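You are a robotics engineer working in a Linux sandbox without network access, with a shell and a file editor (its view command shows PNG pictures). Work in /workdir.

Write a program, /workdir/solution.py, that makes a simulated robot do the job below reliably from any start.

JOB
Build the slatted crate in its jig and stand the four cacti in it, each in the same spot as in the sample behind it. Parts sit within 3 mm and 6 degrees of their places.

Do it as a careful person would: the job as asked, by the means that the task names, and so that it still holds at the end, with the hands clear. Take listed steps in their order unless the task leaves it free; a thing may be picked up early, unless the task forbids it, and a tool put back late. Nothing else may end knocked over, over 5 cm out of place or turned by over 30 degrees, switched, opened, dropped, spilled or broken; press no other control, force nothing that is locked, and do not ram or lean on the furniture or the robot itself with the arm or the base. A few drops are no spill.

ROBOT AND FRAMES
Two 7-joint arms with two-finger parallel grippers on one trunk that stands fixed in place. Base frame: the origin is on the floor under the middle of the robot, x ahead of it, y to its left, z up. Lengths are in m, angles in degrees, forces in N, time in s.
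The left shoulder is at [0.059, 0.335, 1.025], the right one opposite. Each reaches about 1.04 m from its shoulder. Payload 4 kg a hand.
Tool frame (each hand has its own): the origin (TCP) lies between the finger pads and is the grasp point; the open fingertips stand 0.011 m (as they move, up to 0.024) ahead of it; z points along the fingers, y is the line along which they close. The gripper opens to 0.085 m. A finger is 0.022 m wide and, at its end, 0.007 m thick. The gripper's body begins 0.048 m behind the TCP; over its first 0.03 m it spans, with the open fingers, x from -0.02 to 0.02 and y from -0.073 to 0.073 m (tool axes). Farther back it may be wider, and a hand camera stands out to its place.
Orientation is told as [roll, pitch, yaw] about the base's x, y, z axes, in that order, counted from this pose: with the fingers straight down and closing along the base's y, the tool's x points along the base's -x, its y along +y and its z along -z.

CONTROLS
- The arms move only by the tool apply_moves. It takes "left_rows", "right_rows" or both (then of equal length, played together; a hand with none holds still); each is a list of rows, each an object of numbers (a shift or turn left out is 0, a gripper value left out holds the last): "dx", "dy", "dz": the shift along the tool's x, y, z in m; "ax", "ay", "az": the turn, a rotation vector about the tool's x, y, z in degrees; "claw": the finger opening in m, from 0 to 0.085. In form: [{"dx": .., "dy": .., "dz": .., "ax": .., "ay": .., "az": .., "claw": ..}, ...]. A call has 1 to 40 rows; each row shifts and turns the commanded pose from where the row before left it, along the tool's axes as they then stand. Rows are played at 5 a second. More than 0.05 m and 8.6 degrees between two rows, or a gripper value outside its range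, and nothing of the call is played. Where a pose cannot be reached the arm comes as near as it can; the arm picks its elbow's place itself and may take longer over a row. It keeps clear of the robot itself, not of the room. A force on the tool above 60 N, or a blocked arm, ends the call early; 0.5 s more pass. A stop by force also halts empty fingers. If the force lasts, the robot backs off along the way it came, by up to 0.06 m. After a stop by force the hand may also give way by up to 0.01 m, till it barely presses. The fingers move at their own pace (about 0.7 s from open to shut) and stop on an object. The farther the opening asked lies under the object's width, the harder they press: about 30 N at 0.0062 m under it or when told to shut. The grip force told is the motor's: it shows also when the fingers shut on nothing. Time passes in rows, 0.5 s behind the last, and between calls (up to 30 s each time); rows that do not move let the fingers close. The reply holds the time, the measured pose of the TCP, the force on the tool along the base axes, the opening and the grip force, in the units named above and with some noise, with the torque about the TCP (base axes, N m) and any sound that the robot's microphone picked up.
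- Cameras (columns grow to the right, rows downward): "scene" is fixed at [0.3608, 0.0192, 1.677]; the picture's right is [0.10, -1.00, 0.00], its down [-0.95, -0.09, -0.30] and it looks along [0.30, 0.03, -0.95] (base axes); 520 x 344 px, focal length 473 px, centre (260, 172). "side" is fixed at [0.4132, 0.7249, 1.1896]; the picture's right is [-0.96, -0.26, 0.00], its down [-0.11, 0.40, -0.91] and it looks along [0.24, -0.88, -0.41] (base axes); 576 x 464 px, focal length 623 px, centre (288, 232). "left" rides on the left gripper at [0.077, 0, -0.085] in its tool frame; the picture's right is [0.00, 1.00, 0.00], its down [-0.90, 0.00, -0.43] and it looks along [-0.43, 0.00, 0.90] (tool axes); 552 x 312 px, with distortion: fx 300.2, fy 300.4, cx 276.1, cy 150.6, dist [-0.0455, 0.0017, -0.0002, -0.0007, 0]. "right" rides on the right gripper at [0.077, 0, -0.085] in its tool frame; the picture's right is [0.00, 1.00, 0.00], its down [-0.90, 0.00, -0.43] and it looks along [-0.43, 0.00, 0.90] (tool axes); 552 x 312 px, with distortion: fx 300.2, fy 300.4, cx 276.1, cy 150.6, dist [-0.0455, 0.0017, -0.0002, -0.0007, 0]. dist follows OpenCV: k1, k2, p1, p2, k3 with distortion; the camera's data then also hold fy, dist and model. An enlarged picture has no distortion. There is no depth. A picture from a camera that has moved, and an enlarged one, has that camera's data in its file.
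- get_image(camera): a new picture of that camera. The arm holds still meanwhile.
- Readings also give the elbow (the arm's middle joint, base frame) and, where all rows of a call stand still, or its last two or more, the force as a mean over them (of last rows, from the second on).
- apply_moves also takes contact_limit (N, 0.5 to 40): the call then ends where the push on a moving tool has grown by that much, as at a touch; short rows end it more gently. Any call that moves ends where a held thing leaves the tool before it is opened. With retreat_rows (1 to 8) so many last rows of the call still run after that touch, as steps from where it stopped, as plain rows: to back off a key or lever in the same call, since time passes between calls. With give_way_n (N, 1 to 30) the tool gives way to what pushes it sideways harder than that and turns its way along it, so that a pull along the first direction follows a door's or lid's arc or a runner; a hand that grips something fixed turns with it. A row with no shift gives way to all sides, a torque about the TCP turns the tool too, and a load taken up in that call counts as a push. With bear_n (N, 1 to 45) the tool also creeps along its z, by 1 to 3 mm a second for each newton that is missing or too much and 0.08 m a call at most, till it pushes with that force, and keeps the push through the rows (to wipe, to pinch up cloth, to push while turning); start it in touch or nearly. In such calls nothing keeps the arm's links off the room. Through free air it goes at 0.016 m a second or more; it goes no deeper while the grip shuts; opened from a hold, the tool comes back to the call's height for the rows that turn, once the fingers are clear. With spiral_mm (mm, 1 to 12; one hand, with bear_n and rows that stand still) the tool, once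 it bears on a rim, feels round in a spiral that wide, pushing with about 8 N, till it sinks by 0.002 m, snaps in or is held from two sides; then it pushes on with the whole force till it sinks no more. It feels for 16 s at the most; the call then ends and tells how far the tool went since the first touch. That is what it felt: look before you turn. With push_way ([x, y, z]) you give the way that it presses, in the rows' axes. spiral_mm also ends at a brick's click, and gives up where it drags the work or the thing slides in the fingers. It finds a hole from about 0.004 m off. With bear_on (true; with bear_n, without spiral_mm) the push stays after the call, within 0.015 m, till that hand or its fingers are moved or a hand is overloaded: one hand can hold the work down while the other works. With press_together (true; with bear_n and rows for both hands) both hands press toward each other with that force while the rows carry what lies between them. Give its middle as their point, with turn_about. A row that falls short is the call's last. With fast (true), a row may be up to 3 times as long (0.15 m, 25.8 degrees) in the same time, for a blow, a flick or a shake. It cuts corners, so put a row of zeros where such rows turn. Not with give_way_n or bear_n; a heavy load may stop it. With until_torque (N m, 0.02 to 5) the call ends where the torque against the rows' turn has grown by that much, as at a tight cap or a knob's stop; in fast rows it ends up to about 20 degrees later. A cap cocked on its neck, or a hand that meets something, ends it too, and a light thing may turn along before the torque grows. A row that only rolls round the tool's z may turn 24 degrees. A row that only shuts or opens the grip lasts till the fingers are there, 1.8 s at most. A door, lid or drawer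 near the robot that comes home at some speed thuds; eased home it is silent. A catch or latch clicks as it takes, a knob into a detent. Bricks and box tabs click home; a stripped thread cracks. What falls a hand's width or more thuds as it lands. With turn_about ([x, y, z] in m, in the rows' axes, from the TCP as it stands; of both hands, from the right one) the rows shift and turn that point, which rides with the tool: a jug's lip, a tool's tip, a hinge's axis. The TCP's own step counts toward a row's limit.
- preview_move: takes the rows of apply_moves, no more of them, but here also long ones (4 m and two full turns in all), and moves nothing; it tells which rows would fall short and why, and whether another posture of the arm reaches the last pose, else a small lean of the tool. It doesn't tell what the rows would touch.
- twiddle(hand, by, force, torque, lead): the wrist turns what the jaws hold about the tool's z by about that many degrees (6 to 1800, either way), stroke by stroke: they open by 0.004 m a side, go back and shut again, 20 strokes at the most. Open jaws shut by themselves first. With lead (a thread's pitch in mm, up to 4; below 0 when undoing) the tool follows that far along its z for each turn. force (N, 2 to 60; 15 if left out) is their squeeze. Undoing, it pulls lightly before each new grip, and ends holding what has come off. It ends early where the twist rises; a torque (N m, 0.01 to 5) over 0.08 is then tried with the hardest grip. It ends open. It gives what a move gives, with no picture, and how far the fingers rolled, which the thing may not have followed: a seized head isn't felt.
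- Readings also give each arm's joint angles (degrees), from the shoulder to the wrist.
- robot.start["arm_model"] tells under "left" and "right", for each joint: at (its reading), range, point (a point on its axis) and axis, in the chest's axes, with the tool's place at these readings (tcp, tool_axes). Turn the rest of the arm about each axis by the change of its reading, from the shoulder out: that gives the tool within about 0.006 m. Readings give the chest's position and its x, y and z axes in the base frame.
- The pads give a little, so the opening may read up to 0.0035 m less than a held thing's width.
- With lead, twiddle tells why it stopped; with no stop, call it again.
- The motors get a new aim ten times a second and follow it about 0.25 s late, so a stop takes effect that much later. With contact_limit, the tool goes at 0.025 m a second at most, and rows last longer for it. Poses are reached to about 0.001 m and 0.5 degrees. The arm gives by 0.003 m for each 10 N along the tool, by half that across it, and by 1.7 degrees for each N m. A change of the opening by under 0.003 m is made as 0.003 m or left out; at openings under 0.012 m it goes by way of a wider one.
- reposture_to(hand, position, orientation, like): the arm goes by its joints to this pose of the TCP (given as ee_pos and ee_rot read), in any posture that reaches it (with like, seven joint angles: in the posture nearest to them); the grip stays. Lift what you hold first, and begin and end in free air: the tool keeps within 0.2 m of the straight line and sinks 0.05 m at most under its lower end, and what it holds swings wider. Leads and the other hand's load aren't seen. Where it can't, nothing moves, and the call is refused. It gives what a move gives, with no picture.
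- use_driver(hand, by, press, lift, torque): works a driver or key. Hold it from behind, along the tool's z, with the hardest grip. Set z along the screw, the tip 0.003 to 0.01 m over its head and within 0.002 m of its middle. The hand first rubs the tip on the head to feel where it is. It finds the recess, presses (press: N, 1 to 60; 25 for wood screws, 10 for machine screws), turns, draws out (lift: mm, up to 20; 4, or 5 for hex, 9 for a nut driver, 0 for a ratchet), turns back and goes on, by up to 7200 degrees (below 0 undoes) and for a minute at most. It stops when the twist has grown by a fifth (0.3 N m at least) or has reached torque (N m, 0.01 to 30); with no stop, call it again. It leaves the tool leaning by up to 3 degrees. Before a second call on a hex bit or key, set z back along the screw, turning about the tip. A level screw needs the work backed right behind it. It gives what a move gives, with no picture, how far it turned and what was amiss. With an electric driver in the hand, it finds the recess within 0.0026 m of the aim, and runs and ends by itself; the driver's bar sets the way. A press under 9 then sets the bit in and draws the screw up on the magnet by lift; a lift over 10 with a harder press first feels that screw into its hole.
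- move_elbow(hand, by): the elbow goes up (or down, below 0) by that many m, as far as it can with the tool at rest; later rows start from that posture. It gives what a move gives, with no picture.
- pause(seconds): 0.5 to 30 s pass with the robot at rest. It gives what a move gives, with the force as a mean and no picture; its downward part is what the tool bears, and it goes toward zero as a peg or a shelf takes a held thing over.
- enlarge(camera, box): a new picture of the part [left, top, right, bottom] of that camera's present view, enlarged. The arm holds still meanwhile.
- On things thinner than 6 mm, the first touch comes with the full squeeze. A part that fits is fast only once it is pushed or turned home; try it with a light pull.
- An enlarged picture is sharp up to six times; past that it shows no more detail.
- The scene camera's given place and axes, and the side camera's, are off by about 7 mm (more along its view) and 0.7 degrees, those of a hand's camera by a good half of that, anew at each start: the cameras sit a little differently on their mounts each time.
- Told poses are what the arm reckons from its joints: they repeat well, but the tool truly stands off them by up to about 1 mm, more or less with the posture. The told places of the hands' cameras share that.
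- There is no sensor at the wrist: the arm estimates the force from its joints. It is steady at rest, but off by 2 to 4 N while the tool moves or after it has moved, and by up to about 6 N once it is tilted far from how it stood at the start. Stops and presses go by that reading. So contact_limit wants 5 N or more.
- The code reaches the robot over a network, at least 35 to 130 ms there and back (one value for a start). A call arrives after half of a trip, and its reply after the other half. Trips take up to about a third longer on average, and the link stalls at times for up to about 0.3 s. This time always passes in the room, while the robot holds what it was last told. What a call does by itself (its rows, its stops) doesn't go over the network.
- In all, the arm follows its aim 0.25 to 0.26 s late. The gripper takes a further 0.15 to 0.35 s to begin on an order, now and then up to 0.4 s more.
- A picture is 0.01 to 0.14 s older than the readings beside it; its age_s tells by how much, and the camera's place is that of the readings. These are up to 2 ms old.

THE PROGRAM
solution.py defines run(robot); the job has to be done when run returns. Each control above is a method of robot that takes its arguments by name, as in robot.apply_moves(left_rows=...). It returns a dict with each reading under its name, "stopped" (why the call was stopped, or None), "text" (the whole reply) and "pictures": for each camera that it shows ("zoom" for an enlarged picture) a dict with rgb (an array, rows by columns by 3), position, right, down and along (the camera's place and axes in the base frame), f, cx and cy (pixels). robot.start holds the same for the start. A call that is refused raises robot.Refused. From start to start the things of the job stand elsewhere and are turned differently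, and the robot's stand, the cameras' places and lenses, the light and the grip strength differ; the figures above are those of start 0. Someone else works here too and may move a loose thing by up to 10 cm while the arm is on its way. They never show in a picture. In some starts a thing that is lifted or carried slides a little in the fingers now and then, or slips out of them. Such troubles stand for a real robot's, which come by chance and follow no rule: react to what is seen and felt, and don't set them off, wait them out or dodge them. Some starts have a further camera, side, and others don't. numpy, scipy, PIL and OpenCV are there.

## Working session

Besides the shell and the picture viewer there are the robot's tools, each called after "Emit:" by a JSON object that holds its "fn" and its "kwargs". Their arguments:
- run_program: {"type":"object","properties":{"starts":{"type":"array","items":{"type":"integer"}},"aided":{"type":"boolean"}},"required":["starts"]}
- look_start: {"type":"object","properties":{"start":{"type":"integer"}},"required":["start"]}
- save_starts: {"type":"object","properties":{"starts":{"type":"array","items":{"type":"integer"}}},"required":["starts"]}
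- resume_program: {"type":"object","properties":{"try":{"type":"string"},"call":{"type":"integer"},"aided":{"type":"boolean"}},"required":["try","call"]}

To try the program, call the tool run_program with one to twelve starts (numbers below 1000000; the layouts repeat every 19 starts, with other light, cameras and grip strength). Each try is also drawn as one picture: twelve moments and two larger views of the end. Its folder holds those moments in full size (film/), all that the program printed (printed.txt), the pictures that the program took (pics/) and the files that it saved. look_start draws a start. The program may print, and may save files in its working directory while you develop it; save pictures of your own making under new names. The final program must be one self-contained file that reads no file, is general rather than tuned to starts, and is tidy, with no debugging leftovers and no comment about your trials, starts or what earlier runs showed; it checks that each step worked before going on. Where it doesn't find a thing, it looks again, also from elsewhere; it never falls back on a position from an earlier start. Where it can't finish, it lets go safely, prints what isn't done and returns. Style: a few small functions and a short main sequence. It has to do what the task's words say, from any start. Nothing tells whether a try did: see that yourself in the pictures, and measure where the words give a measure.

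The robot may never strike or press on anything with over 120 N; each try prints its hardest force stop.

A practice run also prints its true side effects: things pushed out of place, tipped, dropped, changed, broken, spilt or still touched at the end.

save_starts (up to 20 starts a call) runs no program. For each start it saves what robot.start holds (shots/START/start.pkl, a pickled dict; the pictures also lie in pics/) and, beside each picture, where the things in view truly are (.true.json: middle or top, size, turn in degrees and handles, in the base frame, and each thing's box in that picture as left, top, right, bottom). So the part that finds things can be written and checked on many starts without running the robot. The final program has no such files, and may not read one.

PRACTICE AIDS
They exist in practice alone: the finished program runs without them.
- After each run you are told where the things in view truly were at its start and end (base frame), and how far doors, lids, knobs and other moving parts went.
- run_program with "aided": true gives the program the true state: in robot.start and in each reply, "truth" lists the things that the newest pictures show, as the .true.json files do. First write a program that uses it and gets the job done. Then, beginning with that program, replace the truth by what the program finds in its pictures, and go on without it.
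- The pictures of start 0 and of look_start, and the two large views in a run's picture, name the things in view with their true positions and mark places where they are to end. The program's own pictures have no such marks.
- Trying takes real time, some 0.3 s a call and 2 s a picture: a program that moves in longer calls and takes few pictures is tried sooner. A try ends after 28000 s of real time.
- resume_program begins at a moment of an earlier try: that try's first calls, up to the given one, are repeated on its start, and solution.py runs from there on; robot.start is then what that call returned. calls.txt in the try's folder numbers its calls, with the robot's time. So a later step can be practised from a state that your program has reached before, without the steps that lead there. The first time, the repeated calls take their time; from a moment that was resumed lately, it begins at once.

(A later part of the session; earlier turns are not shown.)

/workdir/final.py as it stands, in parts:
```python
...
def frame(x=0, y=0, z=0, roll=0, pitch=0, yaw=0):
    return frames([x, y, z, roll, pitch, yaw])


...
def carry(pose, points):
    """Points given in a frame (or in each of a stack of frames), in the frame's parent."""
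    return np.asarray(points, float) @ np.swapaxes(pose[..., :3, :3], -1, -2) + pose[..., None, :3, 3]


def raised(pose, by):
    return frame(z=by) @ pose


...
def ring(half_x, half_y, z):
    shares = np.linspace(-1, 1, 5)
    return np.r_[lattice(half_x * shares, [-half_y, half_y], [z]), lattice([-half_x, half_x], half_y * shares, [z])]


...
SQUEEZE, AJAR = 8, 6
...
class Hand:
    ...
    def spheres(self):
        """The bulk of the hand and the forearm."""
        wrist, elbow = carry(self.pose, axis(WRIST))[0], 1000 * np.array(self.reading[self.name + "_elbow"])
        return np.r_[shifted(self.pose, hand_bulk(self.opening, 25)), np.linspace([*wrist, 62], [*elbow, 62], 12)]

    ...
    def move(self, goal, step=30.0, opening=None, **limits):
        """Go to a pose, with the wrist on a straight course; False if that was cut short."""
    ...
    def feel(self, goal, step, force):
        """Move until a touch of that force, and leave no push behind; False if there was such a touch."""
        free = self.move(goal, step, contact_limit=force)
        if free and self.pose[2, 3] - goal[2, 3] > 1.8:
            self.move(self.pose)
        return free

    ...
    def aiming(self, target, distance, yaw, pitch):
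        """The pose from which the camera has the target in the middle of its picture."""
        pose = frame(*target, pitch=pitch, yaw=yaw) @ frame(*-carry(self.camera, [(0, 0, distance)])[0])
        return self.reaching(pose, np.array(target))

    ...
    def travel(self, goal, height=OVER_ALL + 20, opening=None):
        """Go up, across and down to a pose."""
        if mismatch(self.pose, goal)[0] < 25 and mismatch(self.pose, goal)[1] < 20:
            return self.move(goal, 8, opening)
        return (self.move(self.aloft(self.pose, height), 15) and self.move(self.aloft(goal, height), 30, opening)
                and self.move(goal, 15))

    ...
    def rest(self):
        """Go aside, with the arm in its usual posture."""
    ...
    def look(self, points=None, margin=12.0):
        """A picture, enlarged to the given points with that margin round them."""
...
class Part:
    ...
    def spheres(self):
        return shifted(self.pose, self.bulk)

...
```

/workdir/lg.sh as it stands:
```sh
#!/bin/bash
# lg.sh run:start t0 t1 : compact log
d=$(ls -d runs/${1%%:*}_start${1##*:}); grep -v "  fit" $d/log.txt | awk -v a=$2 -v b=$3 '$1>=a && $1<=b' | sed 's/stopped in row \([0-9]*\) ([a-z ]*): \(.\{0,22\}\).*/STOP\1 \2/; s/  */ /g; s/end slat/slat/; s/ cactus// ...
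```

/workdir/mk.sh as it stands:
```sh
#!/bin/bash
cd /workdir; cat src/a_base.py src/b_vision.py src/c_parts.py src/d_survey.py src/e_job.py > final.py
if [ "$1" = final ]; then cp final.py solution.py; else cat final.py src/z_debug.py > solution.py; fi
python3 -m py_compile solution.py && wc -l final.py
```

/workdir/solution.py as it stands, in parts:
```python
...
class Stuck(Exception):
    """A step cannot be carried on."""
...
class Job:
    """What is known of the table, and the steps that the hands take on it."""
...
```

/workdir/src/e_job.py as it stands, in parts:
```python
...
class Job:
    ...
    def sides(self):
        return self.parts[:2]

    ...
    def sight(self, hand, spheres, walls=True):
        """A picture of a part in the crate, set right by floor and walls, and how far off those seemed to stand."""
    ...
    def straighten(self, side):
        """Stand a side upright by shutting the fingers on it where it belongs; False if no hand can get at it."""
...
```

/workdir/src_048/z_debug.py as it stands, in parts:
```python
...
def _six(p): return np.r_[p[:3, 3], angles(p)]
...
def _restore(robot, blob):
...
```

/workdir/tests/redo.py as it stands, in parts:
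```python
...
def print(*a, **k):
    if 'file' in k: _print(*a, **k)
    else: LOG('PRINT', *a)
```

```bash
cd /workdir && cat mkt.sh; cat tests/redo.py; cat lg2.py; cat > tests/first3.py <<'E'

_inst = Job.install
def _install(s, part):
    if s.parts.index(part) > 2: raise Stuck("test ends")
    return _inst(s, part)
Job.install = _install
_pb = Job.put_back; _cnt = [0]
def _put(s):
    _cnt[0] += 1
    r = _pb(s)
    if _t[0] > 650: raise robot_refused("enough")
    return r
class robot_refused(Exception): pass
Job.put_back = _put
E
./mk.sh; cat tests/first3.py >> solution.py
python3 - <<'E'
import cv2, numpy as np, glob, os, re
d='/workdir/runs/048_start211/pics'
fs=sorted([f for f in os.listdir(d) if f.endswith('zoom.png')], key=lambda f:int(f.split('_')[0]))
print(len(fs), fs[:90])
E
```

```text
#!/bin/bash
# mkt.sh test.py [run:start call] : solution = final + debug + test (with a saved state)
cd /workdir; ./mk.sh >/dev/null
if [ -n "$2" ]; then python3 - "$2" "$3" >> solution.py <<'P'
import sys,glob,pickle,base64,zlib
d=glob.glob('runs/'+sys.argv[1].replace(':','*_start'))[0]; S=pickle.load(open(d+'/rec.pkl','rb'))['states']
print('_AT = 0'); print('_CALL =', sys.argv[2])
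print('import base64, zlib\n_STATE = zlib.decompress(base64.b64decode(%r))'%base64.b64encode(zlib.compress(S[int(sys.argv[2])])))
if 'views' in S: print('_VIEWS = base64.b64decode(%r)'%base64.b64encode(S['views']))
P
fi
cat $1 >> solution.py; python3 -m py_compile solution.py && echo ok
_drop = dict(plan=[], left=None)
_lift = Job.lift
def _lift2(s, hand, part, *a):
    _drop['left'] = _drop['plan'].pop(0) if _drop['plan'] and part is _drop['part'] else None
    return _lift(s, hand, part, *a)
Job.lift = _lift2
_play = Hand.play
def _play2(s, rows, **k):
    n = _drop['left']
    if n is None or not s.load or k: return _play(s, rows, **k)
    if n >= len(rows) - 1:
        _drop['left'] = max(n - len(rows) - 2, 0); return _play(s, rows, **k)
    _drop['left'] = None; w = s.opening
    rows = [dict(r) for r in rows[:n + 3]]; rows[n]['claw'] = (w + 8) / 1000
    _play(s, rows, **k); _play(s, [{'dx': 0.0}]); _play(s, [{'claw': 0.0}, {'dx': 0.0}]); LOG('DROPPED at', _six(s.pose))
    return False
Hand.play = _play2
def _run(robot):
    job = _restore(robot, _STATE); out = []
    for part, n in zip([p for p in job.parts if not p.done], NS):
        if n is False: continue
        _drop.update(plan=[n] if n else [], part=part); t = _t[0]
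        try: job.install(part)
        except Stuck as e: pass
        out.append('%s n%d@%d %s' % (part.name.split()[0], n, t, 'ok' if part.done else 'FAIL'))
    job.put_back()
    for h in job.hands: h.rest()
    _print(out)
def print(*a, **k):
    if 'file' in k: _print(*a, **k)
    else: LOG('PRINT', *a)
# compact log with only the best of each group of measure fits
import sys,re,subprocess
out=subprocess.run(['./lg.sh']+sys.argv[1:4]+['L[0-9]* sight\\|lean'],capture_output=True,text=True).stdout.split('\n'); buf=[]
def flush():
    if buf: print(re.sub(r' measure \[\d+, \d+\]',' m%d'%len(buf),max(buf,key=lambda l:float(l.split('] ')[2].split()[0])))); buf.clear()
for l in out:
    if ' measure ' in l:
        if buf and buf[0].split('] ')[0].split('[')[1]!=l.split('] ')[0].split('[')[1]: flush()
        buf.append(l)
    else: flush(); print(l.replace('the force on the tool',''))
1598 final.py
520 ['014_zoom.png', '017_zoom.png', '023_zoom.png', '027_zoom.png', '031_zoom.png', '035_zoom.png', '043_zoom.png', '047_zoom.png', '051_zoom.png', '055_zoom.png', '069_zoom.png', '071_zoom.png', '081_zoom.png', '083_zoom.png', '093_zoom.png', '095_zoom.png', '104_zoom.png', '106_zoom.png', '115_zoom.png', '118_zoom.png', '122_zoom.png', '124_zoom.png', '133_zoom.png', '135_zoom.png', '144_zoom.png', '146_zoom.png', '155_zoom.png', '158_zoom.png', '167_zoom.png', '169_zoom.png', '178_zoom.png', '180_zoom.png', '189_zoom.png', '191_zoom.png', '200_zoom.png', '202_zoom.png', '210_zoom.png', '225_zoom.png', '227_zoom.png', '234_zoom.png', '236_zoom.png', '245_zoom.png', '247_zoom.png', '255_zoom.png', '269_zoom.png', '271_zoom.png', '279_zoom.png', '281_zoom.png', '286_zoom.png', '297_zoom.png', '299_zoom.png', '305_zoom.png', '315_zoom.png', '317_zoom.png', '326_zoom.png', '328_zoom.png',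 '336_zoom.png', '350_zoom.png', '352_zoom.png', '357_zoom.png', '359_zoom.png', '362_zoom.png', '364_zoom.png', '369_zoom.png', '371_zoom.png', '374_zoom.png', '377_zoom.png', '382_zoom.png', '384_zoom.png', '387_zoom.png', '389_zoom.png', '394_zoom.png', '396_zoom.png', '399_zoom.png', '401_zoom.png', '407_zoom.png', '409_zoom.png', '412_zoom.png', '414_zoom.png', '419_zoom.png', '421_zoom.png', '424_zoom.png', '426_zoom.png', '431_zoom.png', '433_zoom.png', '436_zoom.png', '439_zoom.png', '444_zoom.png', '446_zoom.png', '449_zoom.png']
```

Emit:
{"fn": "run_program", "kwargs": {"starts": [211], "aided": true}}

```text
start 211: the program ran to its end; ended at 450 s after 295 calls; force stops 0; side effects: none; picture: runs/049_start211/film.png
truly, at the start (base frame, m): slatted crate side middle [0.727, -0.185, 0.769], turned -90.0 degrees; slatted crate side middle [0.775, -0.185, 0.769], turned -90.0 degrees; eared end slat middle [0.626, 0.231, 0.744], turned -90.0 degrees; eared end slat middle [0.626, 0.195, 0.744], turned -90.0 degrees; eared end slat middle [0.626, 0.159, 0.744], turned -90.0 degrees; eared end slat middle [0.74, 0.231, 0.744], turned -90.0 degrees; eared end slat middle [0.74, 0.195, 0.744], turned -90.0 degrees; eared end slat middle [0.74, 0.159, 0.744], turned -90.0 degrees; big potted barrel cactus middle [0.522, -0.071, 0.76], turned -165.0 degrees; big potted cluster cactus middle [0.744, 0.125, 0.77], turned -147.0 degrees; big potted saguaro cactus middle [0.869, -0.119, 0.777], turned -65.0 degrees; big potted column cactus middle [0.623, -0.226, 0.772], turned 62.0 degrees; dresser cornice middle [0.537, 0.4, 0.739], turned -90.0 degrees; dresser shelf middle [0.601, 0.385, 0.748], turned -90.0 degrees; dresser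 shelf middle [0.659, 0.385, 0.748], turned -90.0 degrees; plate rack middle [0.74, 0.385, 0.787], turned -90.0 degrees
truly, at the end (base frame, m): slatted crate side middle [0.635, 0.009, 0.773], turned 90.0 degrees; slatted crate side middle [0.723, 0.01, 0.774], turned -90.0 degrees; eared end slat middle [0.626, 0.231, 0.744], turned -90.0 degrees; eared end slat middle [0.626, 0.195, 0.744], turned -90.0 degrees; eared end slat middle [0.679, -0.049, 0.758], turned -90.0 degrees; eared end slat middle [0.74, 0.231, 0.744], turned -90.0 degrees; eared end slat middle [0.74, 0.195, 0.744], turned -90.0 degrees; eared end slat middle [0.74, 0.159, 0.744], turned -90.0 degrees; big potted barrel cactus middle [0.522, -0.071, 0.76], turned -165.0 degrees; big potted cluster cactus middle [0.744, 0.125, 0.77], turned -147.0 degrees; big potted saguaro cactus middle [0.869, -0.119, 0.777], turned -65.0 degrees; big potted column cactus middle [0.623, -0.226, 0.772], turned 62.0 degrees; dresser cornice middle [0.537, 0.4, 0.739], turned -90.0 degrees; dresser shelf middle [0.601, 0.385, 0.748], turned -90.0 degrees; dresser shelf middle [0.659, 0.385, 0.748], turned -90.0 degrees; plate rack middle [0.74, 0.385, 0.787], turned -90.0 degrees
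Stopped, as test ends. Not done: end slat, end slat, end slat, end slat, end slat, barrel cactus, column cactus, cluster cactus, saguaro cactus.
```

```bash
cd /workdir && cat lg.sh; grep -v "L[0-9]* sight" runs/049_start211/log.txt | awk '$1>245' | cut -c1-230 | grep -v measure | head -70; grep calibrate runs/049_start211/log.txt
```

```text
#!/bin/bash
# lg.sh run:start t0 t1 : compact log
d=$(ls -d runs/${1%%:*}_start${1##*:}); grep -v "  fit" $d/log.txt | awk -v a=$2 -v b=$3 '$1>=a && $1<=b' | sed 's/stopped in row \([0-9]*\) ([a-z ]*): \(.\{0,22\}\).*/STOP\1 \2/; s/  */ /g; s/end slat/slat/; s/ cactus//; s/-0\. /0 /g; s/\b0\. /0 /g; s/\[ /[/g; s/ apply//' | cut -c1-170 | grep -v "${4:-L[0-9]* sight}"
  252   L3 look_ov [179] side d [1.4 1.6 0.  0.  0.1 0.1] 0.99 [ 732.8 -185.9  803.     0.     0.1  -89.9] true [ 727. -185.  769.] top 803 yaw -90.0 tilt 0
  256   #181 apply r 8 [ 733.  -186.9  805. ] F [-0.8, 0.3, 0.5] w 14.0 g 0.1   
  258   #182 apply r  [ 733.  -186.9  804.5] F [-0.5, 0.3, 0.3] w 2.8 g 33.4   
  282   #196 apply r 7 [627.9  10.3 811.5] F [0.7, 0.6, -0.2] w 2.8 g 33.9   
  285   #197 apply r 7 [628.2  10.8 808.6] F [0.7, -0.1, 1.1] w 2.8 g 33.7 stopped in row 8 (right hand): the force on the tool changed by as much as was asked; the commanded pose now lies on the row's line, as far along as the to
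  286   #198 apply r  [628.3  10.8 808.6] F [0.8, 0.1, 0.6] w 12.9 g 0.0   
  290   L11 judge [201, 203] side d [ 0.1 -0.1  0.1 -0.3  0.1 -0.1] 0.81 [627.5  10.1 807.   -0.3   0.1  89.9] true [635.  10. 773.] top 807 yaw 90.0 tilt 0
  290   L12 lean [201, 203] side d [ 0.1 -0.1  0.1 -0.2  0.  -0. ] 0.81 [627.5  10.1 807.   -0.2   0.   89.9] true [635.  10. 773.] top 807 yaw 90.0 tilt 0
  290   L13 lean [201, 203] side d [ 0.1 -0.1  0.1 -0.2  0.  -0. ] 0.81 [627.5  10.1 807.   -0.2   0.   89.9] true [635.  10. 773.] top 807 yaw 90.0 tilt 0
  309 state 213 side
  309 plan side 4.6 right [ -0.  30. -90.] [  0.  30. -90.] 3 [728.9   9.9 806.9] 0.0s
  321   L14 look_ov [220] side d [ 0.7  1.9 -0.1  0.   0.1  0.1] 0.90 [ 781.1 -185.3  802.9    0.     0.1  -89.9] true [ 775. -185.  769.] top 803 yaw -90.0 tilt 0
  325   #222 apply r 8 [ 781.1 -192.2  802.5] F [0.4, 0.1, 0.6] w 14.0 g 0.0   
  326   #223 apply r  [ 781.1 -192.   802.6] F [-0.3, 0.4, 1.8] w 2.8 g 33.8   
  349   #237 apply r 7 [729.5   3.5 808.8] F [-0.6, 0.0, -0.6] w 3.1 g 34.2   
  351   #238 apply r 7 [729.8   3.8 808.1] F [0.0, -0.6, 0.3] w 3.1 g 34.3 stopped in row 7 (right hand): the force on the tool changed by as much as was asked; the commanded pose now lies on the row's line, as far along as the to
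  353   #239 apply r  [729.8   3.8 808. ] F [0.6, -0.3, -0.4] w 12.9 g 0.1   
  357   L22 judge [242, 244] side d [-0.   0.1  1.1  0.6 -0.8  0.1] 0.92 [728.4  10.7 808.2   0.6  -0.8 -89.9] true [723.  11. 774.] top 809 yaw -90.0 tilt 1
  357   L23 lean [242, 244] side d [-0.4 -0.  -0.1  0.1 -0.   0.2] 0.88 [627.8   9.5 806.9   0.1   0.   90.1] true [635.  10. 773.] top 807 yaw 90.0 tilt 0
  357   L24 lean [242, 244] side d [-0.6  0.2  0.5  0.6 -0.   0.1] 0.89 [728.4  10.5 807.5   0.6  -0.  -90. ] true [723.  11. 774.] top 809 yaw -90.0 tilt 1
  357   L25 lean [242, 244] side d [-0.4 -0.  -0.1  0.1 -0.   0.2] 0.88 [627.8   9.5 806.9   0.1   0.   90.1] true [635.  10. 773.] top 807 yaw 90.0 tilt 0
  357   L26 lean [242, 244] side d [-0.6  0.2  0.5  0.6 -0.   0.1] 0.89 [728.4  10.5 807.5   0.6  -0.  -90. ] true [723.  11. 774.] top 809 yaw -90.0 tilt 1
  371 state 254 end slat
  371 plan end slat 0.5 left [ -0.  12. 180.] [  0.  12. 180.] 3 [678.3 -48.1 757.4] 0.1s
  385   L27 look_ov [261] end slat d [-0.1 -1.   0.2 -0.   0.  -0. ] 0.97 [626.7 158.8 744.7  -0.    0.   -0.1] true [626. 159. 744.] top 754 yaw -90.0 tilt 0
  388   #263 apply l 8 [626.7 159.  769.5] F [-1.4, 1.0, 0.5] w 14.0 g 0.2   
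  390   #264 apply l  [626.8 158.8 769.7] F [-1.4, 1.2, 1.0] w 2.8 g 33.7   
  416   #278 apply l 7 [679.5 -48.8 833.6] F [-1.1, 0.3, 1.7] w 2.8 g 33.5   
  424   #284 apply l 7 [679.7 -49.1 785.6] F [-1.1, 1.9, -0.1] w 2.8 g 33.5   
  426   #285 apply l 7 [679.5 -49.5 783.5] F [-1.4, 1.7, 1.6] w 2.8 g 34.0 stopped in row 7 (left hand): the force on the tool changed by as much as was asked; the commanded pose now lies on the row's line, as far along as the too
  428   #286 apply l  [680.2 -48.6 783.3] F [-0.9, 1.5, 0.5] w 12.9 g 0.1   
  433   L40 judge [289, 291] end slat d [ 0.   0.2  0.4 -0.  -1.3  0.4] 0.64 [678.3 -47.9 757.9  -0.   -1.3   0.3] true [679. -49. 758.] top 769 yaw -90.0 tilt 1
  433   L41 lean [289, 291] side d [ 0.   0.1 -0.4  0.2  0.  -0.1] 0.63 [627.8  10.  806.5   0.2   0.   89.9] true [635.   9. 773.] top 807 yaw 90.0 tilt 0
  433   L42 lean [289, 291] side d [-0.1  0.1  0.4  0.3 -0.   0.2] 0.87 [728.7  10.  807.4   0.3  -0.  -89.8] true [723.  10. 774.] top 809 yaw -90.0 tilt 1
  433   L43 lean [289, 291] side d [ 0.   0.1 -0.4  0.2  0.  -0.1] 0.63 [627.8  10.  806.5   0.2   0.   89.9] true [635.   9. 773.] top 807 yaw 90.0 tilt 0
  433   L44 lean [289, 291] side d [-0.1  0.1  0.4  0.3 -0.   0.2] 0.87 [728.7  10.  807.4   0.3  -0.  -89.8] true [723.  10. 774.] top 809 yaw -90.0 tilt 1
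  433 PRINT Stopped, as test ends. Not done: end slat, end slat, end slat, end slat, end slat, barrel cactus, column cactus, cluster cactus, saguaro cactus.
  450 END [(' side', [0.723, 0.01, 0.774], 1), ('floor', [0.679, 0.01, 0.742], 0), (' side', [0.635, 0.009, 0.773], 0)]
  450 real time 376
   43 calibrate [678.2   9.7 747.8  -0.   -0.   -0.1]
   77 calibrate [678.5  10.1 748.1  -0.    0.    0. ]
```

```bash
cd /workdir && python3 - <<'E'
import cv2, numpy as np
d='/workdir/runs/048_start211/pics/'
ids=[279,281,286,297,299,305,315,317,326,328,350,352]
ims=[]
for i in ids:
    im=cv2.imread(d+'%03d_zoom.png'%i); im=cv2.resize(im,(520,int(520*im.shape[0]/im.shape[1]))); cv2.putText(im,str(i),(5,20),0,0.7,(0,255,255),2); ims.append(im)
h=min(i.shape[0] for i in ims)
cv2.imwrite('v/a.png',np.vstack([np.hstack([i[:h] for i in ims[r*3:r*3+3]]) for r in range(4)]))
E
```

```text
(no output)
```

View /workdir/v/a.png

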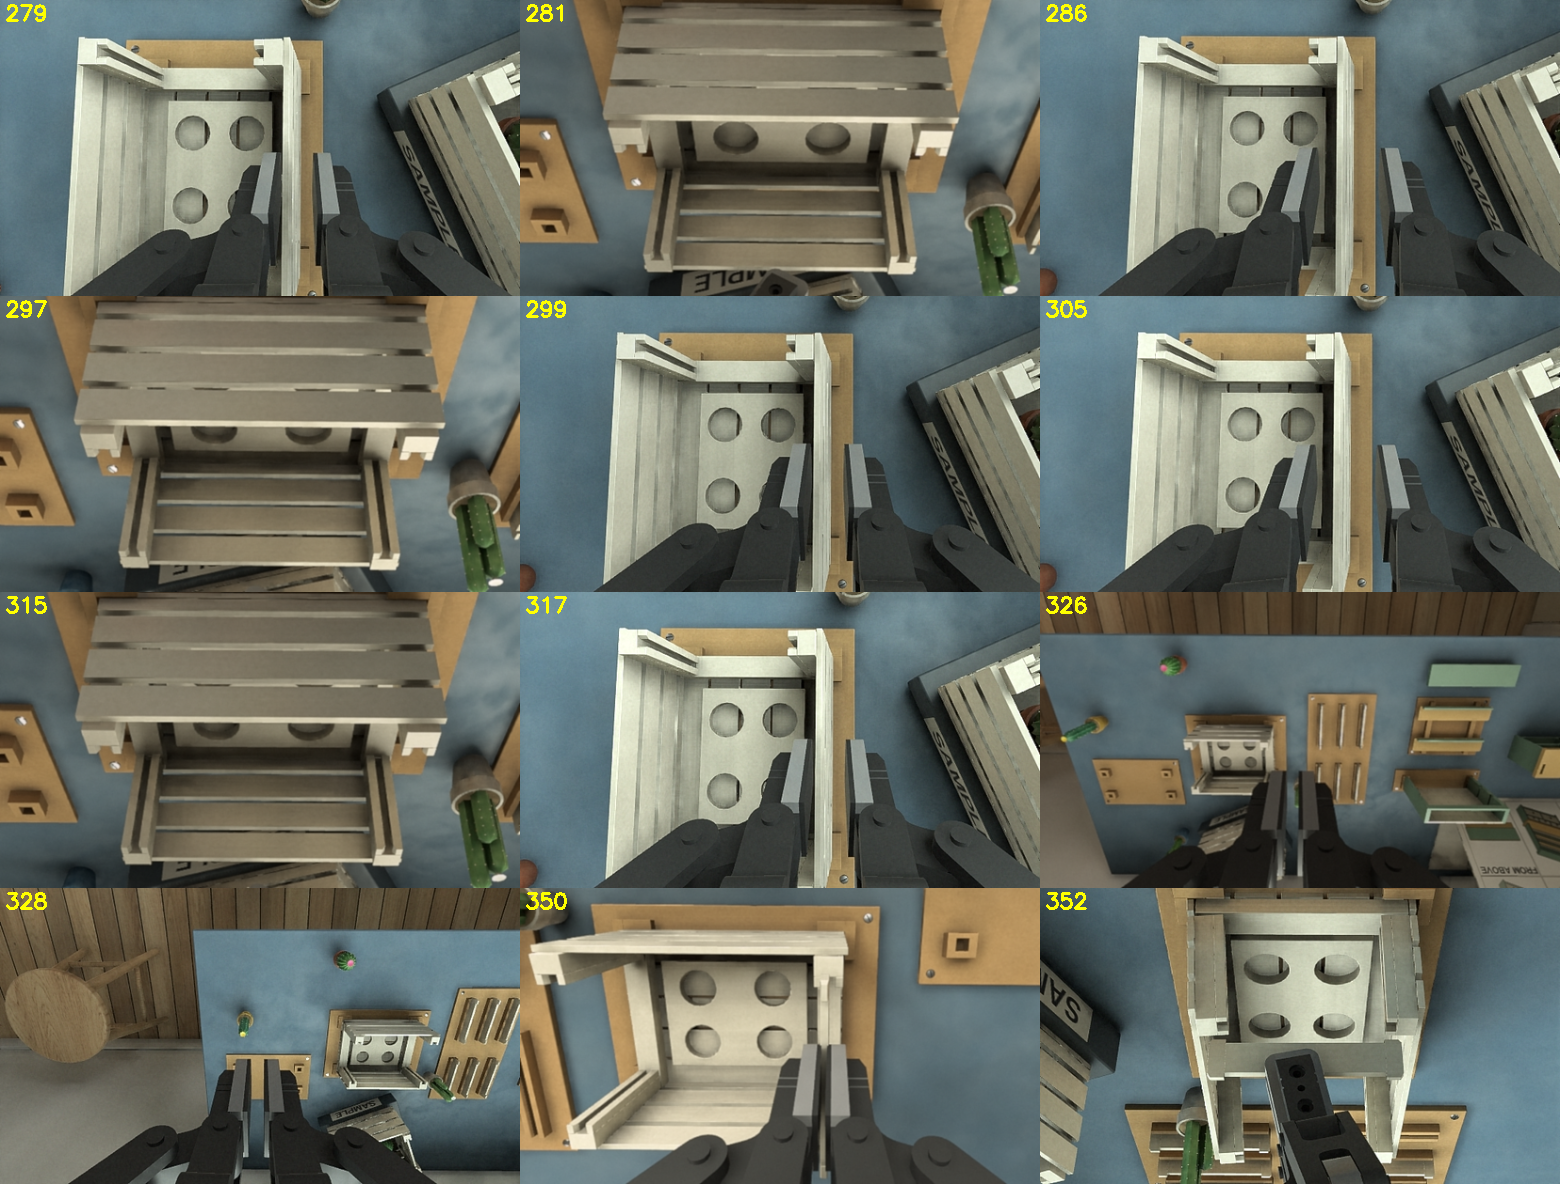

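```bash
cd /workdir && cat > tests/probe211.py <<'E'

def _run(robot):
    first = robot.start
    job = _restore(robot, _STATE)
    for h in job.hands:
        h.reading = first; h.aim = h.pose
    side = job.sides[1]
    def report(tag):
        views = [job.sight(c, side.spheres(), walls=False)[0] for c in job.hands]
        up = job.crate @ side.seat
        pose, score = _locate(views, side.model, up, (1.5, 0.8, 6, 7, 4, 0.8), up @ side.foot)
        _print(tag, _six(inv(up @ side.foot) @ pose @ side.foot), '%.2f' % score, [x for x in _truth['now'] if 'side' in x['name'] and x['centre'][0] > .68 or 'floor' in x['name']])
    report('start')
    job.hands[1].rest()
    h = job.hands[0]
    for yaw, tgt in ((90, (45, 58, 0)), (270, (45, -58, 0))):
        t = carry(job.crate, [tgt])[0]
        h.travel(h.aiming(t, 230, yaw, -25), opening=AJAR)
        h.look(t + ring(15, 15, 0))
    h.rest()
E
./mkt.sh tests/probe211.py 049:211 254; ls runs | tail -3
```

```text
ok
048_start217
048_start218
049_start211
```

Emit:
{"fn": "resume_program", "kwargs": {"try": "048_start211", "call": 247, "aided": true}}

```text
start 211: the program ran to its end; ended at 401 s after 18 calls; force stops 0; side effects: none; picture: runs/050_start211/film.png
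truly, at the start (base frame, m): slatted crate side middle [0.727, -0.185, 0.769], turned -90.0 degrees; slatted crate side middle [0.775, -0.185, 0.769], turned -90.0 degrees; eared end slat middle [0.626, 0.231, 0.744], turned -90.0 degrees; eared end slat middle [0.626, 0.195, 0.744], turned -90.0 degrees; eared end slat middle [0.626, 0.159, 0.744], turned -90.0 degrees; eared end slat middle [0.74, 0.231, 0.744], turned -90.0 degrees; eared end slat middle [0.74, 0.195, 0.744], turned -90.0 degrees; eared end slat middle [0.74, 0.159, 0.744], turned -90.0 degrees; big potted barrel cactus middle [0.522, -0.071, 0.76], turned -165.0 degrees; big potted cluster cactus middle [0.744, 0.125, 0.77], turned -147.0 degrees; big potted saguaro cactus middle [0.869, -0.119, 0.777], turned -65.0 degrees; big potted column cactus middle [0.623, -0.226, 0.772], turned 62.0 degrees; dresser cornice middle [0.537, 0.4, 0.739], turned -90.0 degrees; dresser shelf middle [0.601, 0.385, 0.748], turned -90.0 degrees; dresser shelf middle [0.659, 0.385, 0.748], turned -90.0 degrees; plate rack middle [0.74, 0.385, 0.787], turned -90.0 degrees
truly, at the end (base frame, m): slatted crate side middle [0.635, 0.01, 0.773], turned 90.0 degrees; slatted crate side middle [0.72, 0.01, 0.774], turned -90.0 degrees; eared end slat middle [0.626, 0.231, 0.744], turned -90.0 degrees; eared end slat middle [0.626, 0.195, 0.744], turned -90.0 degrees; eared end slat middle [0.626, 0.159, 0.744], turned -90.0 degrees; eared end slat middle [0.74, 0.231, 0.744], turned -90.0 degrees; eared end slat middle [0.74, 0.195, 0.744], turned -90.0 degrees; eared end slat middle [0.74, 0.159, 0.744], turned -90.0 degrees; big potted barrel cactus middle [0.522, -0.071, 0.76], turned -165.0 degrees;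 big potted cluster cactus middle [0.744, 0.125, 0.77], turned -147.0 degrees; big potted saguaro cactus middle [0.869, -0.119, 0.777], turned -65.0 degrees; big potted column cactus middle [0.623, -0.226, 0.772], turned 62.0 degrees; dresser cornice middle [0.537, 0.4, 0.739], turned -90.0 degrees; dresser shelf middle [0.601, 0.385, 0.748], turned -90.0 degrees; dresser shelf middle [0.659, 0.385, 0.748], turned -90.0 degrees; plate rack middle [0.74, 0.385, 0.787], turned -90.0 degrees
start [ 0.  -0.1  0.2  5.4  0.7 -0. ] 0.57 [{'name': 'slatted crate side', 'centre': [0.72, 0.01, 0.774], 'size': [0.132, 0.016, 0.068], 'yaw': -90.0, 'tilt': 5, 'foot_top_z': [0.74, 0.808]}, {'name': 'crate floor', 'centre': [0.679, 0.01, 0.742], 'size': [0.132, 0.104, 0.012], 'yaw': -90.0, 'tilt': 0, 'foot_top_z': [0.736, 0.748]}]
```

```bash
cd /workdir && ls runs/050_start211/pics | tail; python3 - <<'E'
import cv2, numpy as np, os
d='/workdir/runs/050_start211/pics/'
fs=sorted([f for f in os.listdir(d) if f.endswith('zoom.png')], key=lambda f:int(f.split('_')[0]))[-4:]
ims=[cv2.resize(cv2.imread(d+f),(780,440)) for f in fs]
cv2.imwrite('v/a.png',np.vstack([np.hstack(ims[:2]),np.hstack(ims[2:])]))
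E
grep -h " lean \| judge .* side" runs/04[0-7]*/log.txt | awk '{print}' | grep -o "tilt [0-9]*$" | sort | uniq -c
```

```text
287_zoom.json
287_zoom.png
290_zoom.json
290_zoom.png
297_zoom.json
297_zoom.png
303_zoom.json
303_zoom.png
    226 tilt 0
     27 tilt 1
      1 tilt 4
      6 tilt 5
```

View /workdir/v/a.png

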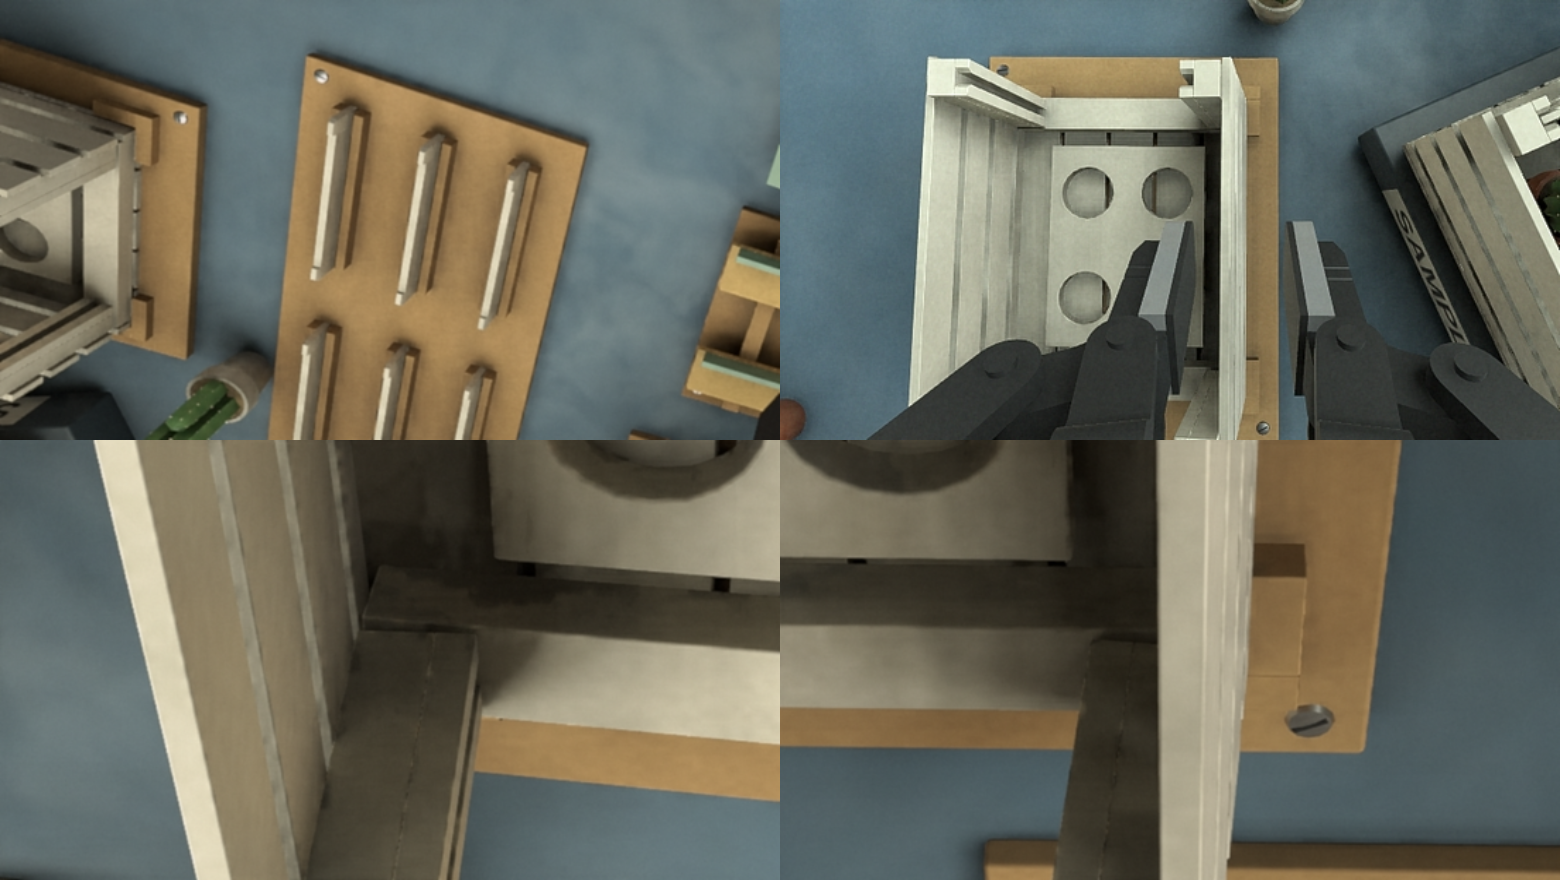

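```bash
cd /workdir && python3 - <<'E'
import cv2, numpy as np, os
d='/workdir/runs/048_start211/pics/'
ims=[cv2.resize(cv2.imread(d+'%03d_zoom.png'%i),(780,440)) for i in (23,27,31,35)]
cv2.imwrite('v/a.png',np.vstack([np.hstack(ims[:2]),np.hstack(ims[2:])]))
print(cv2.imread(d+'023_zoom.png').shape)
E
grep  " lean \| judge .* side" runs/0[1-4]*/log.txt | grep "tilt [2-9]$" | cut -c1-220
```

```text
(315, 552, 3)
runs/027_start16/log.txt:  292   L36 judge [204, 205] side d [ 0.3  0.1  0.4  4.7 -0.3 -0.1] 0.80 [723.7  59.7 807.9   4.7  -0.3 -90.2] true [720.  59. 774.] top 809 yaw -90.0 tilt 5
runs/027_start4/log.txt:  273   L21 judge [178, 179] side d [ 0.2  0.1  0.9  5.4 -0.2 -0.2] 0.78 [723.2 -40.8 808.4   5.4  -0.2 -90.6] true [720. -41. 774.] top 809 yaw -90.0 tilt 5
runs/028_start15/log.txt:  375   L68 lean [242, 243] side d [-0.5  0.2  0.1 -2.5 -0.  -0.1] 1.00 [731.8  11.4 806.6  -2.5  -0.  -89.6] true [724.  10. 773.] top 808 yaw -90.0 tilt 3
runs/033_start21/log.txt:  570   L82 lean [373, 375] side d [-0.   0.1  0.1 -1.5 -0.   0. ] 1.00 [729.7   9.4 806.8  -1.5  -0.  -90.1] true [723.   9. 773.] top 807 yaw -90.0 tilt 2
runs/033_start24/log.txt:  629   L95 lean [399, 401] side d [-0.2  0.1 -0.2 -1.8 -0.   0.1] 0.85 [730.4  59.7 806.4  -1.8   0.  -90. ] true [724.  59. 773.] top 807 yaw -90.0 tilt 2
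runs/034_start27/log.txt:  297   L23 lean [215, 217] side d [-0.1  0.2  1.1 -4.2 -0.  -0. ] 0.79 [622.8  10.8 807.2  -4.2  -0.   90.2] true [632.  10. 774.] top 808 yaw 90.0 tilt 5
runs/034_start28/log.txt:  332   L22 judge [227, 229] side d [-0.2  0.3  0.4 -4.5  0.  -0.1] 0.91 [733.6 -39.5 806.4  -4.5   0.  -90.1] true [724. -40. 774.] top 808 yaw -90.0 tilt 5
runs/034_start28/log.txt:  332   L24 lean [227, 229] side d [-0.2  0.2  0.4 -4.6  0.  -0.1] 0.92 [733.7 -39.5 806.3  -4.6   0.  -90.1] true [724. -40. 774.] top 808 yaw -90.0 tilt 5
runs/039_start33/log.txt:  478   L60 lean [302, 304] side d [ 0.2  0.1  0.3 -1.7  0.   0.1] 0.93 [730.8   9.5 806.9  -1.7  -0.  -90.1] true [724.   9. 773.] top 807 yaw -90.0 tilt 2
runs/039_start37/log.txt:  330   L22 judge [228, 230] side d [-0.2  0.  -1.1  2.3  0.   0. ] 0.87 [726.   10.1 806.1   2.4   0.  -90. ] true [720.  10. 774.] top 808 yaw -90.0 tilt 5
runs/039_start37/log.txt:  330   L24 lean [228, 230] side d [0.1 0.1 0.2 4.8 0.  0.2] 0.76 [723.6   9.8 807.6   4.8  -0.  -89.8] true [720.  10. 774.] top 808 yaw -90.0 tilt 5
runs/039_start37/log.txt:  362   L29 lean [247, 249] side d [ 0.4  0.2  0.8 -4.7  0.   0. ] 0.89 [733.4   9.5 806.8  -4.7  -0.  -90. ] true [725.  10. 774.] top 808 yaw -90.0 tilt 5
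runs/041_start41/log.txt:  676   L56 lean [430, 432] side d [-0.   0.1  0.3 -4.4  0.  -0.1] 0.57 [622.5  59.3 806.4  -4.4   0.   90. ] true [632.  59. 773.] top 808 yaw 90.0 tilt 4
runs/047_start45/log.txt:  339   L22 judge [242, 244] side d [-0.5  0.1 -1.9  0.1 -0.2 -0. ] 0.69 [728.5 -38.8 805.    0.1  -0.2 -89.7] true [720. -40. 774.] top 809 yaw -90.0 tilt 5
runs/047_start45/log.txt:  339   L24 lean [242, 244] side d [-0.1  0.   0.8  5.2 -0.   0.1] 0.75 [723.2 -39.4 808.2   5.2  -0.  -89.5] true [720. -40. 774.] top 809 yaw -90.0 tilt 5
runs/047_start48/log.txt:  337   L22 judge [241, 243] side d [ 0.   0.3  0.8 -4.  -0.2 -0.2] 0.93 [733.7   9.5 807.   -4.   -0.2 -90.3] true [724.  10. 773.] top 808 yaw -90.0 tilt 5
runs/047_start48/log.txt:  337   L24 lean [241, 243] side d [-0.   0.2  0.7 -4.2 -0.  -0.1] 0.92 [733.8   9.5 806.8  -4.2  -0.  -90.2] true [724.  10. 773.] top 808 yaw -90.0 tilt 5
runs/047_start49/log.txt:  428   L14 judge [268, 270] side d [ 0.2 -0.3 -1.6 -2.3 -0.  -0. ] 0.66 [625.1 -40.3 804.9  -2.3  -0.   90. ] true [632. -41. 774.] top 808 yaw 90.0 tilt 5
runs/047_start49/log.txt:  428   L15 lean [268, 270] side d [-0.1 -0.1  0.2 -4.1 -0.   0.1] 0.69 [623.1 -40.5 806.3  -4.1  -0.   90.1] true [632. -41. 774.] top 808 yaw 90.0 tilt 5
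```

View /workdir/v/a.png

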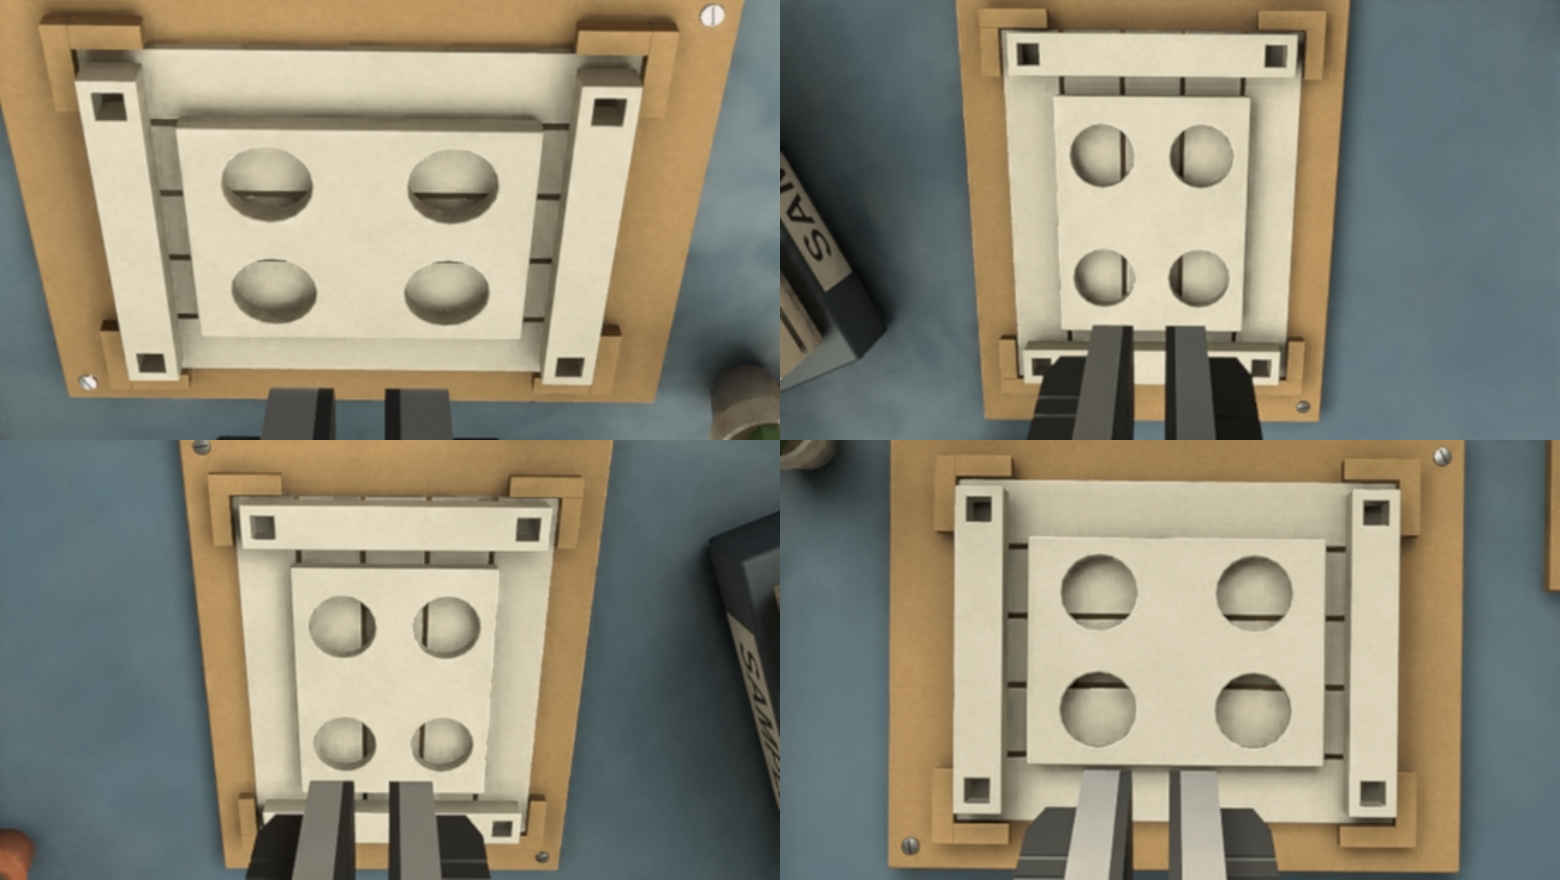

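```bash
cd /workdir && cat > tests/probe211.py <<'E'

def _run(robot):
    first = robot.start
    job = _restore(robot, _STATE)
    for h in job.hands:
        h.reading = first; h.aim = h.pose
    side = job.sides[1]
    up = job.crate @ side.seat
    def report(tag):
        views, offs = zip(*[job.sight(c, side.spheres(), walls=False) for c in job.hands])
        pose, score = _locate(views, side.model, up, (1.5, 0.8, 6, 7, 4, 0.8), up @ side.foot)
        _print(tag, _six(inv(up @ side.foot) @ pose @ side.foot), '%.2f' % score, 'floor', [(o @ job.crate)[:2, 3] for o in offs], [(x['centre'], x['tilt'], x['foot_top_z']) for x in _truth['now'] if 'side' in x['name'] or 'floor' in x['name']])
    _lg = Job.let_go
    def let_go(s, hand, part, pose, rise):
        inward = frame(*-1.5 * up[:3, 1]); start = hand.aim
        a = hand.pose[:3, 3].copy()
        hand.move(inward @ raised(start, 1), 1); b = hand.pose[:3, 3] - a; f = hand.reading[hand.name + '_wrist_force']
        r = hand.feel(inward @ raised(start, -5), 1.5, 7); c = hand.pose[:3, 3] - a
        hand.move(inv(inward) @ hand.aim); d = hand.pose[:3, 3] - a
        _print('nudge', b, f, r, c, d, hand.reading[hand.name + '_wrist_force'])
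        _lg(s, hand, part, pose, rise)
    Job.let_go = let_go
    report('start')
    job.straighten(side)
    report('after 1')
    job.straighten(side)
    report('after 2')
    job.straighten(job.sides[0])
    report('after near')
E
./mkt.sh tests/probe211.py 049:211 254
```

```text
ok
```

Emit:
{"fn": "resume_program", "kwargs": {"try": "048_start211", "call": 247, "aided": true}}

```text
start 211: the program ran to its end; ended at 456 s after 65 calls; force stops 0; side effects: none; picture: runs/051_start211/film.png
truly, at the start (base frame, m): slatted crate side middle [0.727, -0.185, 0.769], turned -90.0 degrees; slatted crate side middle [0.775, -0.185, 0.769], turned -90.0 degrees; eared end slat middle [0.626, 0.231, 0.744], turned -90.0 degrees; eared end slat middle [0.626, 0.195, 0.744], turned -90.0 degrees; eared end slat middle [0.626, 0.159, 0.744], turned -90.0 degrees; eared end slat middle [0.74, 0.231, 0.744], turned -90.0 degrees; eared end slat middle [0.74, 0.195, 0.744], turned -90.0 degrees; eared end slat middle [0.74, 0.159, 0.744], turned -90.0 degrees; big potted barrel cactus middle [0.522, -0.071, 0.76], turned -165.0 degrees; big potted cluster cactus middle [0.744, 0.125, 0.77], turned -147.0 degrees; big potted saguaro cactus middle [0.869, -0.119, 0.777], turned -65.0 degrees; big potted column cactus middle [0.623, -0.226, 0.772], turned 62.0 degrees; dresser cornice middle [0.537, 0.4, 0.739], turned -90.0 degrees; dresser shelf middle [0.601, 0.385, 0.748], turned -90.0 degrees; dresser shelf middle [0.659, 0.385, 0.748], turned -90.0 degrees; plate rack middle [0.74, 0.385, 0.787], turned -90.0 degrees
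truly, at the end (base frame, m): slatted crate side middle [0.635, 0.01, 0.773], turned 90.0 degrees; slatted crate side middle [0.723, 0.01, 0.773], turned -90.0 degrees; eared end slat middle [0.626, 0.231, 0.744], turned -90.0 degrees; eared end slat middle [0.626, 0.195, 0.744], turned -90.0 degrees; eared end slat middle [0.626, 0.159, 0.744], turned -90.0 degrees; eared end slat middle [0.74, 0.231, 0.744], turned -90.0 degrees; eared end slat middle [0.74, 0.195, 0.744], turned -90.0 degrees; eared end slat middle [0.74, 0.159, 0.744], turned -90.0 degrees; big potted barrel cactus middle [0.522, -0.071, 0.76], turned -165.0 degrees; big potted cluster cactus middle [0.744, 0.125, 0.77], turned -147.0 degrees; big potted saguaro cactus middle [0.869, -0.119, 0.777], turned -65.0 degrees; big potted column cactus middle [0.623, -0.226, 0.772], turned 62.0 degrees; crate floor middle [0.678, 0.01, 0.742], turned -90.0 degrees; finished sample crate middle [0.87, 0.014, 0.792], turned -66.0 degrees; dresser shelf middle [0.659, 0.385, 0.748], turned -90.0 degrees; dresser shelf middle [0.601, 0.385, 0.748], turned -90.0 degrees
start [ 0.  -0.1  0.3  5.4  0.7 -0. ] 0.61 floor [array([678.7,  11.7]), array([679.3,  10.2])] [([0.635, 0.01, 0.773], 0, [0.739, 0.807]), ([0.72, 0.01, 0.774], 5, [0.74, 0.808]), ([0.679, 0.01, 0.742], 0, [0.736, 0.748])]
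nudge [-1.7 -0.2  0.9] [-0.2, -0.5, 1.9] True [-1.2 -0.2 -1.5] [-0.2 -0.2 -1.4] [-1.2, -0.9, 0.6]
after 1 [-0.   0.1 -0.   0.4  0.1 -0. ] 0.92 floor [array([678.3,   9.9]), array([678.9,  10. ])] [([0.635, 0.01, 0.773], 0, [0.739, 0.807]), ([0.723, 0.01, 0.773], 0, [0.739, 0.807]), ([0.679, 0.01, 0.742], 0, [0.736, 0.748])]
nudge [-1.   0.3  0.1] [0.2, 0.2, -1.4] False [-1.  0.  0.] [0.3 0.1 0. ] [0.2, -0.4, 0.2]
after 2 [-0.1  0.1 -0.2  0.4  0.1  0. ] 0.93 floor [array([678.3,   9.9]), array([679.1,  10.2])] [([0.635, 0.01, 0.773], 0, [0.739, 0.807]), ([0.723, 0.01, 0.773], 0, [0.739, 0.807]), ([0.679, 0.01, 0.742], 0, [0.736, 0.748])]
nudge [-1.3 -0.   1.4] [0.1, 2.1, 0.2] False [-1.1 -0.3  0.2] [-0.   0.1  0.2] [-0.7, 2.3, 0.2]
after near [ 0.1 -0.  -0.1  0.1 -0.2 -0.2] 0.95 floor [array([678.5,   9.6]), array([678.3,   9.9])] [([0.635, 0.01, 0.773], 0, [0.739, 0.807]), ([0.723, 0.01, 0.773], 0, [0.739, 0.807]), ([0.678, 0.01, 0.742], 0, [0.736, 0.748])]
```

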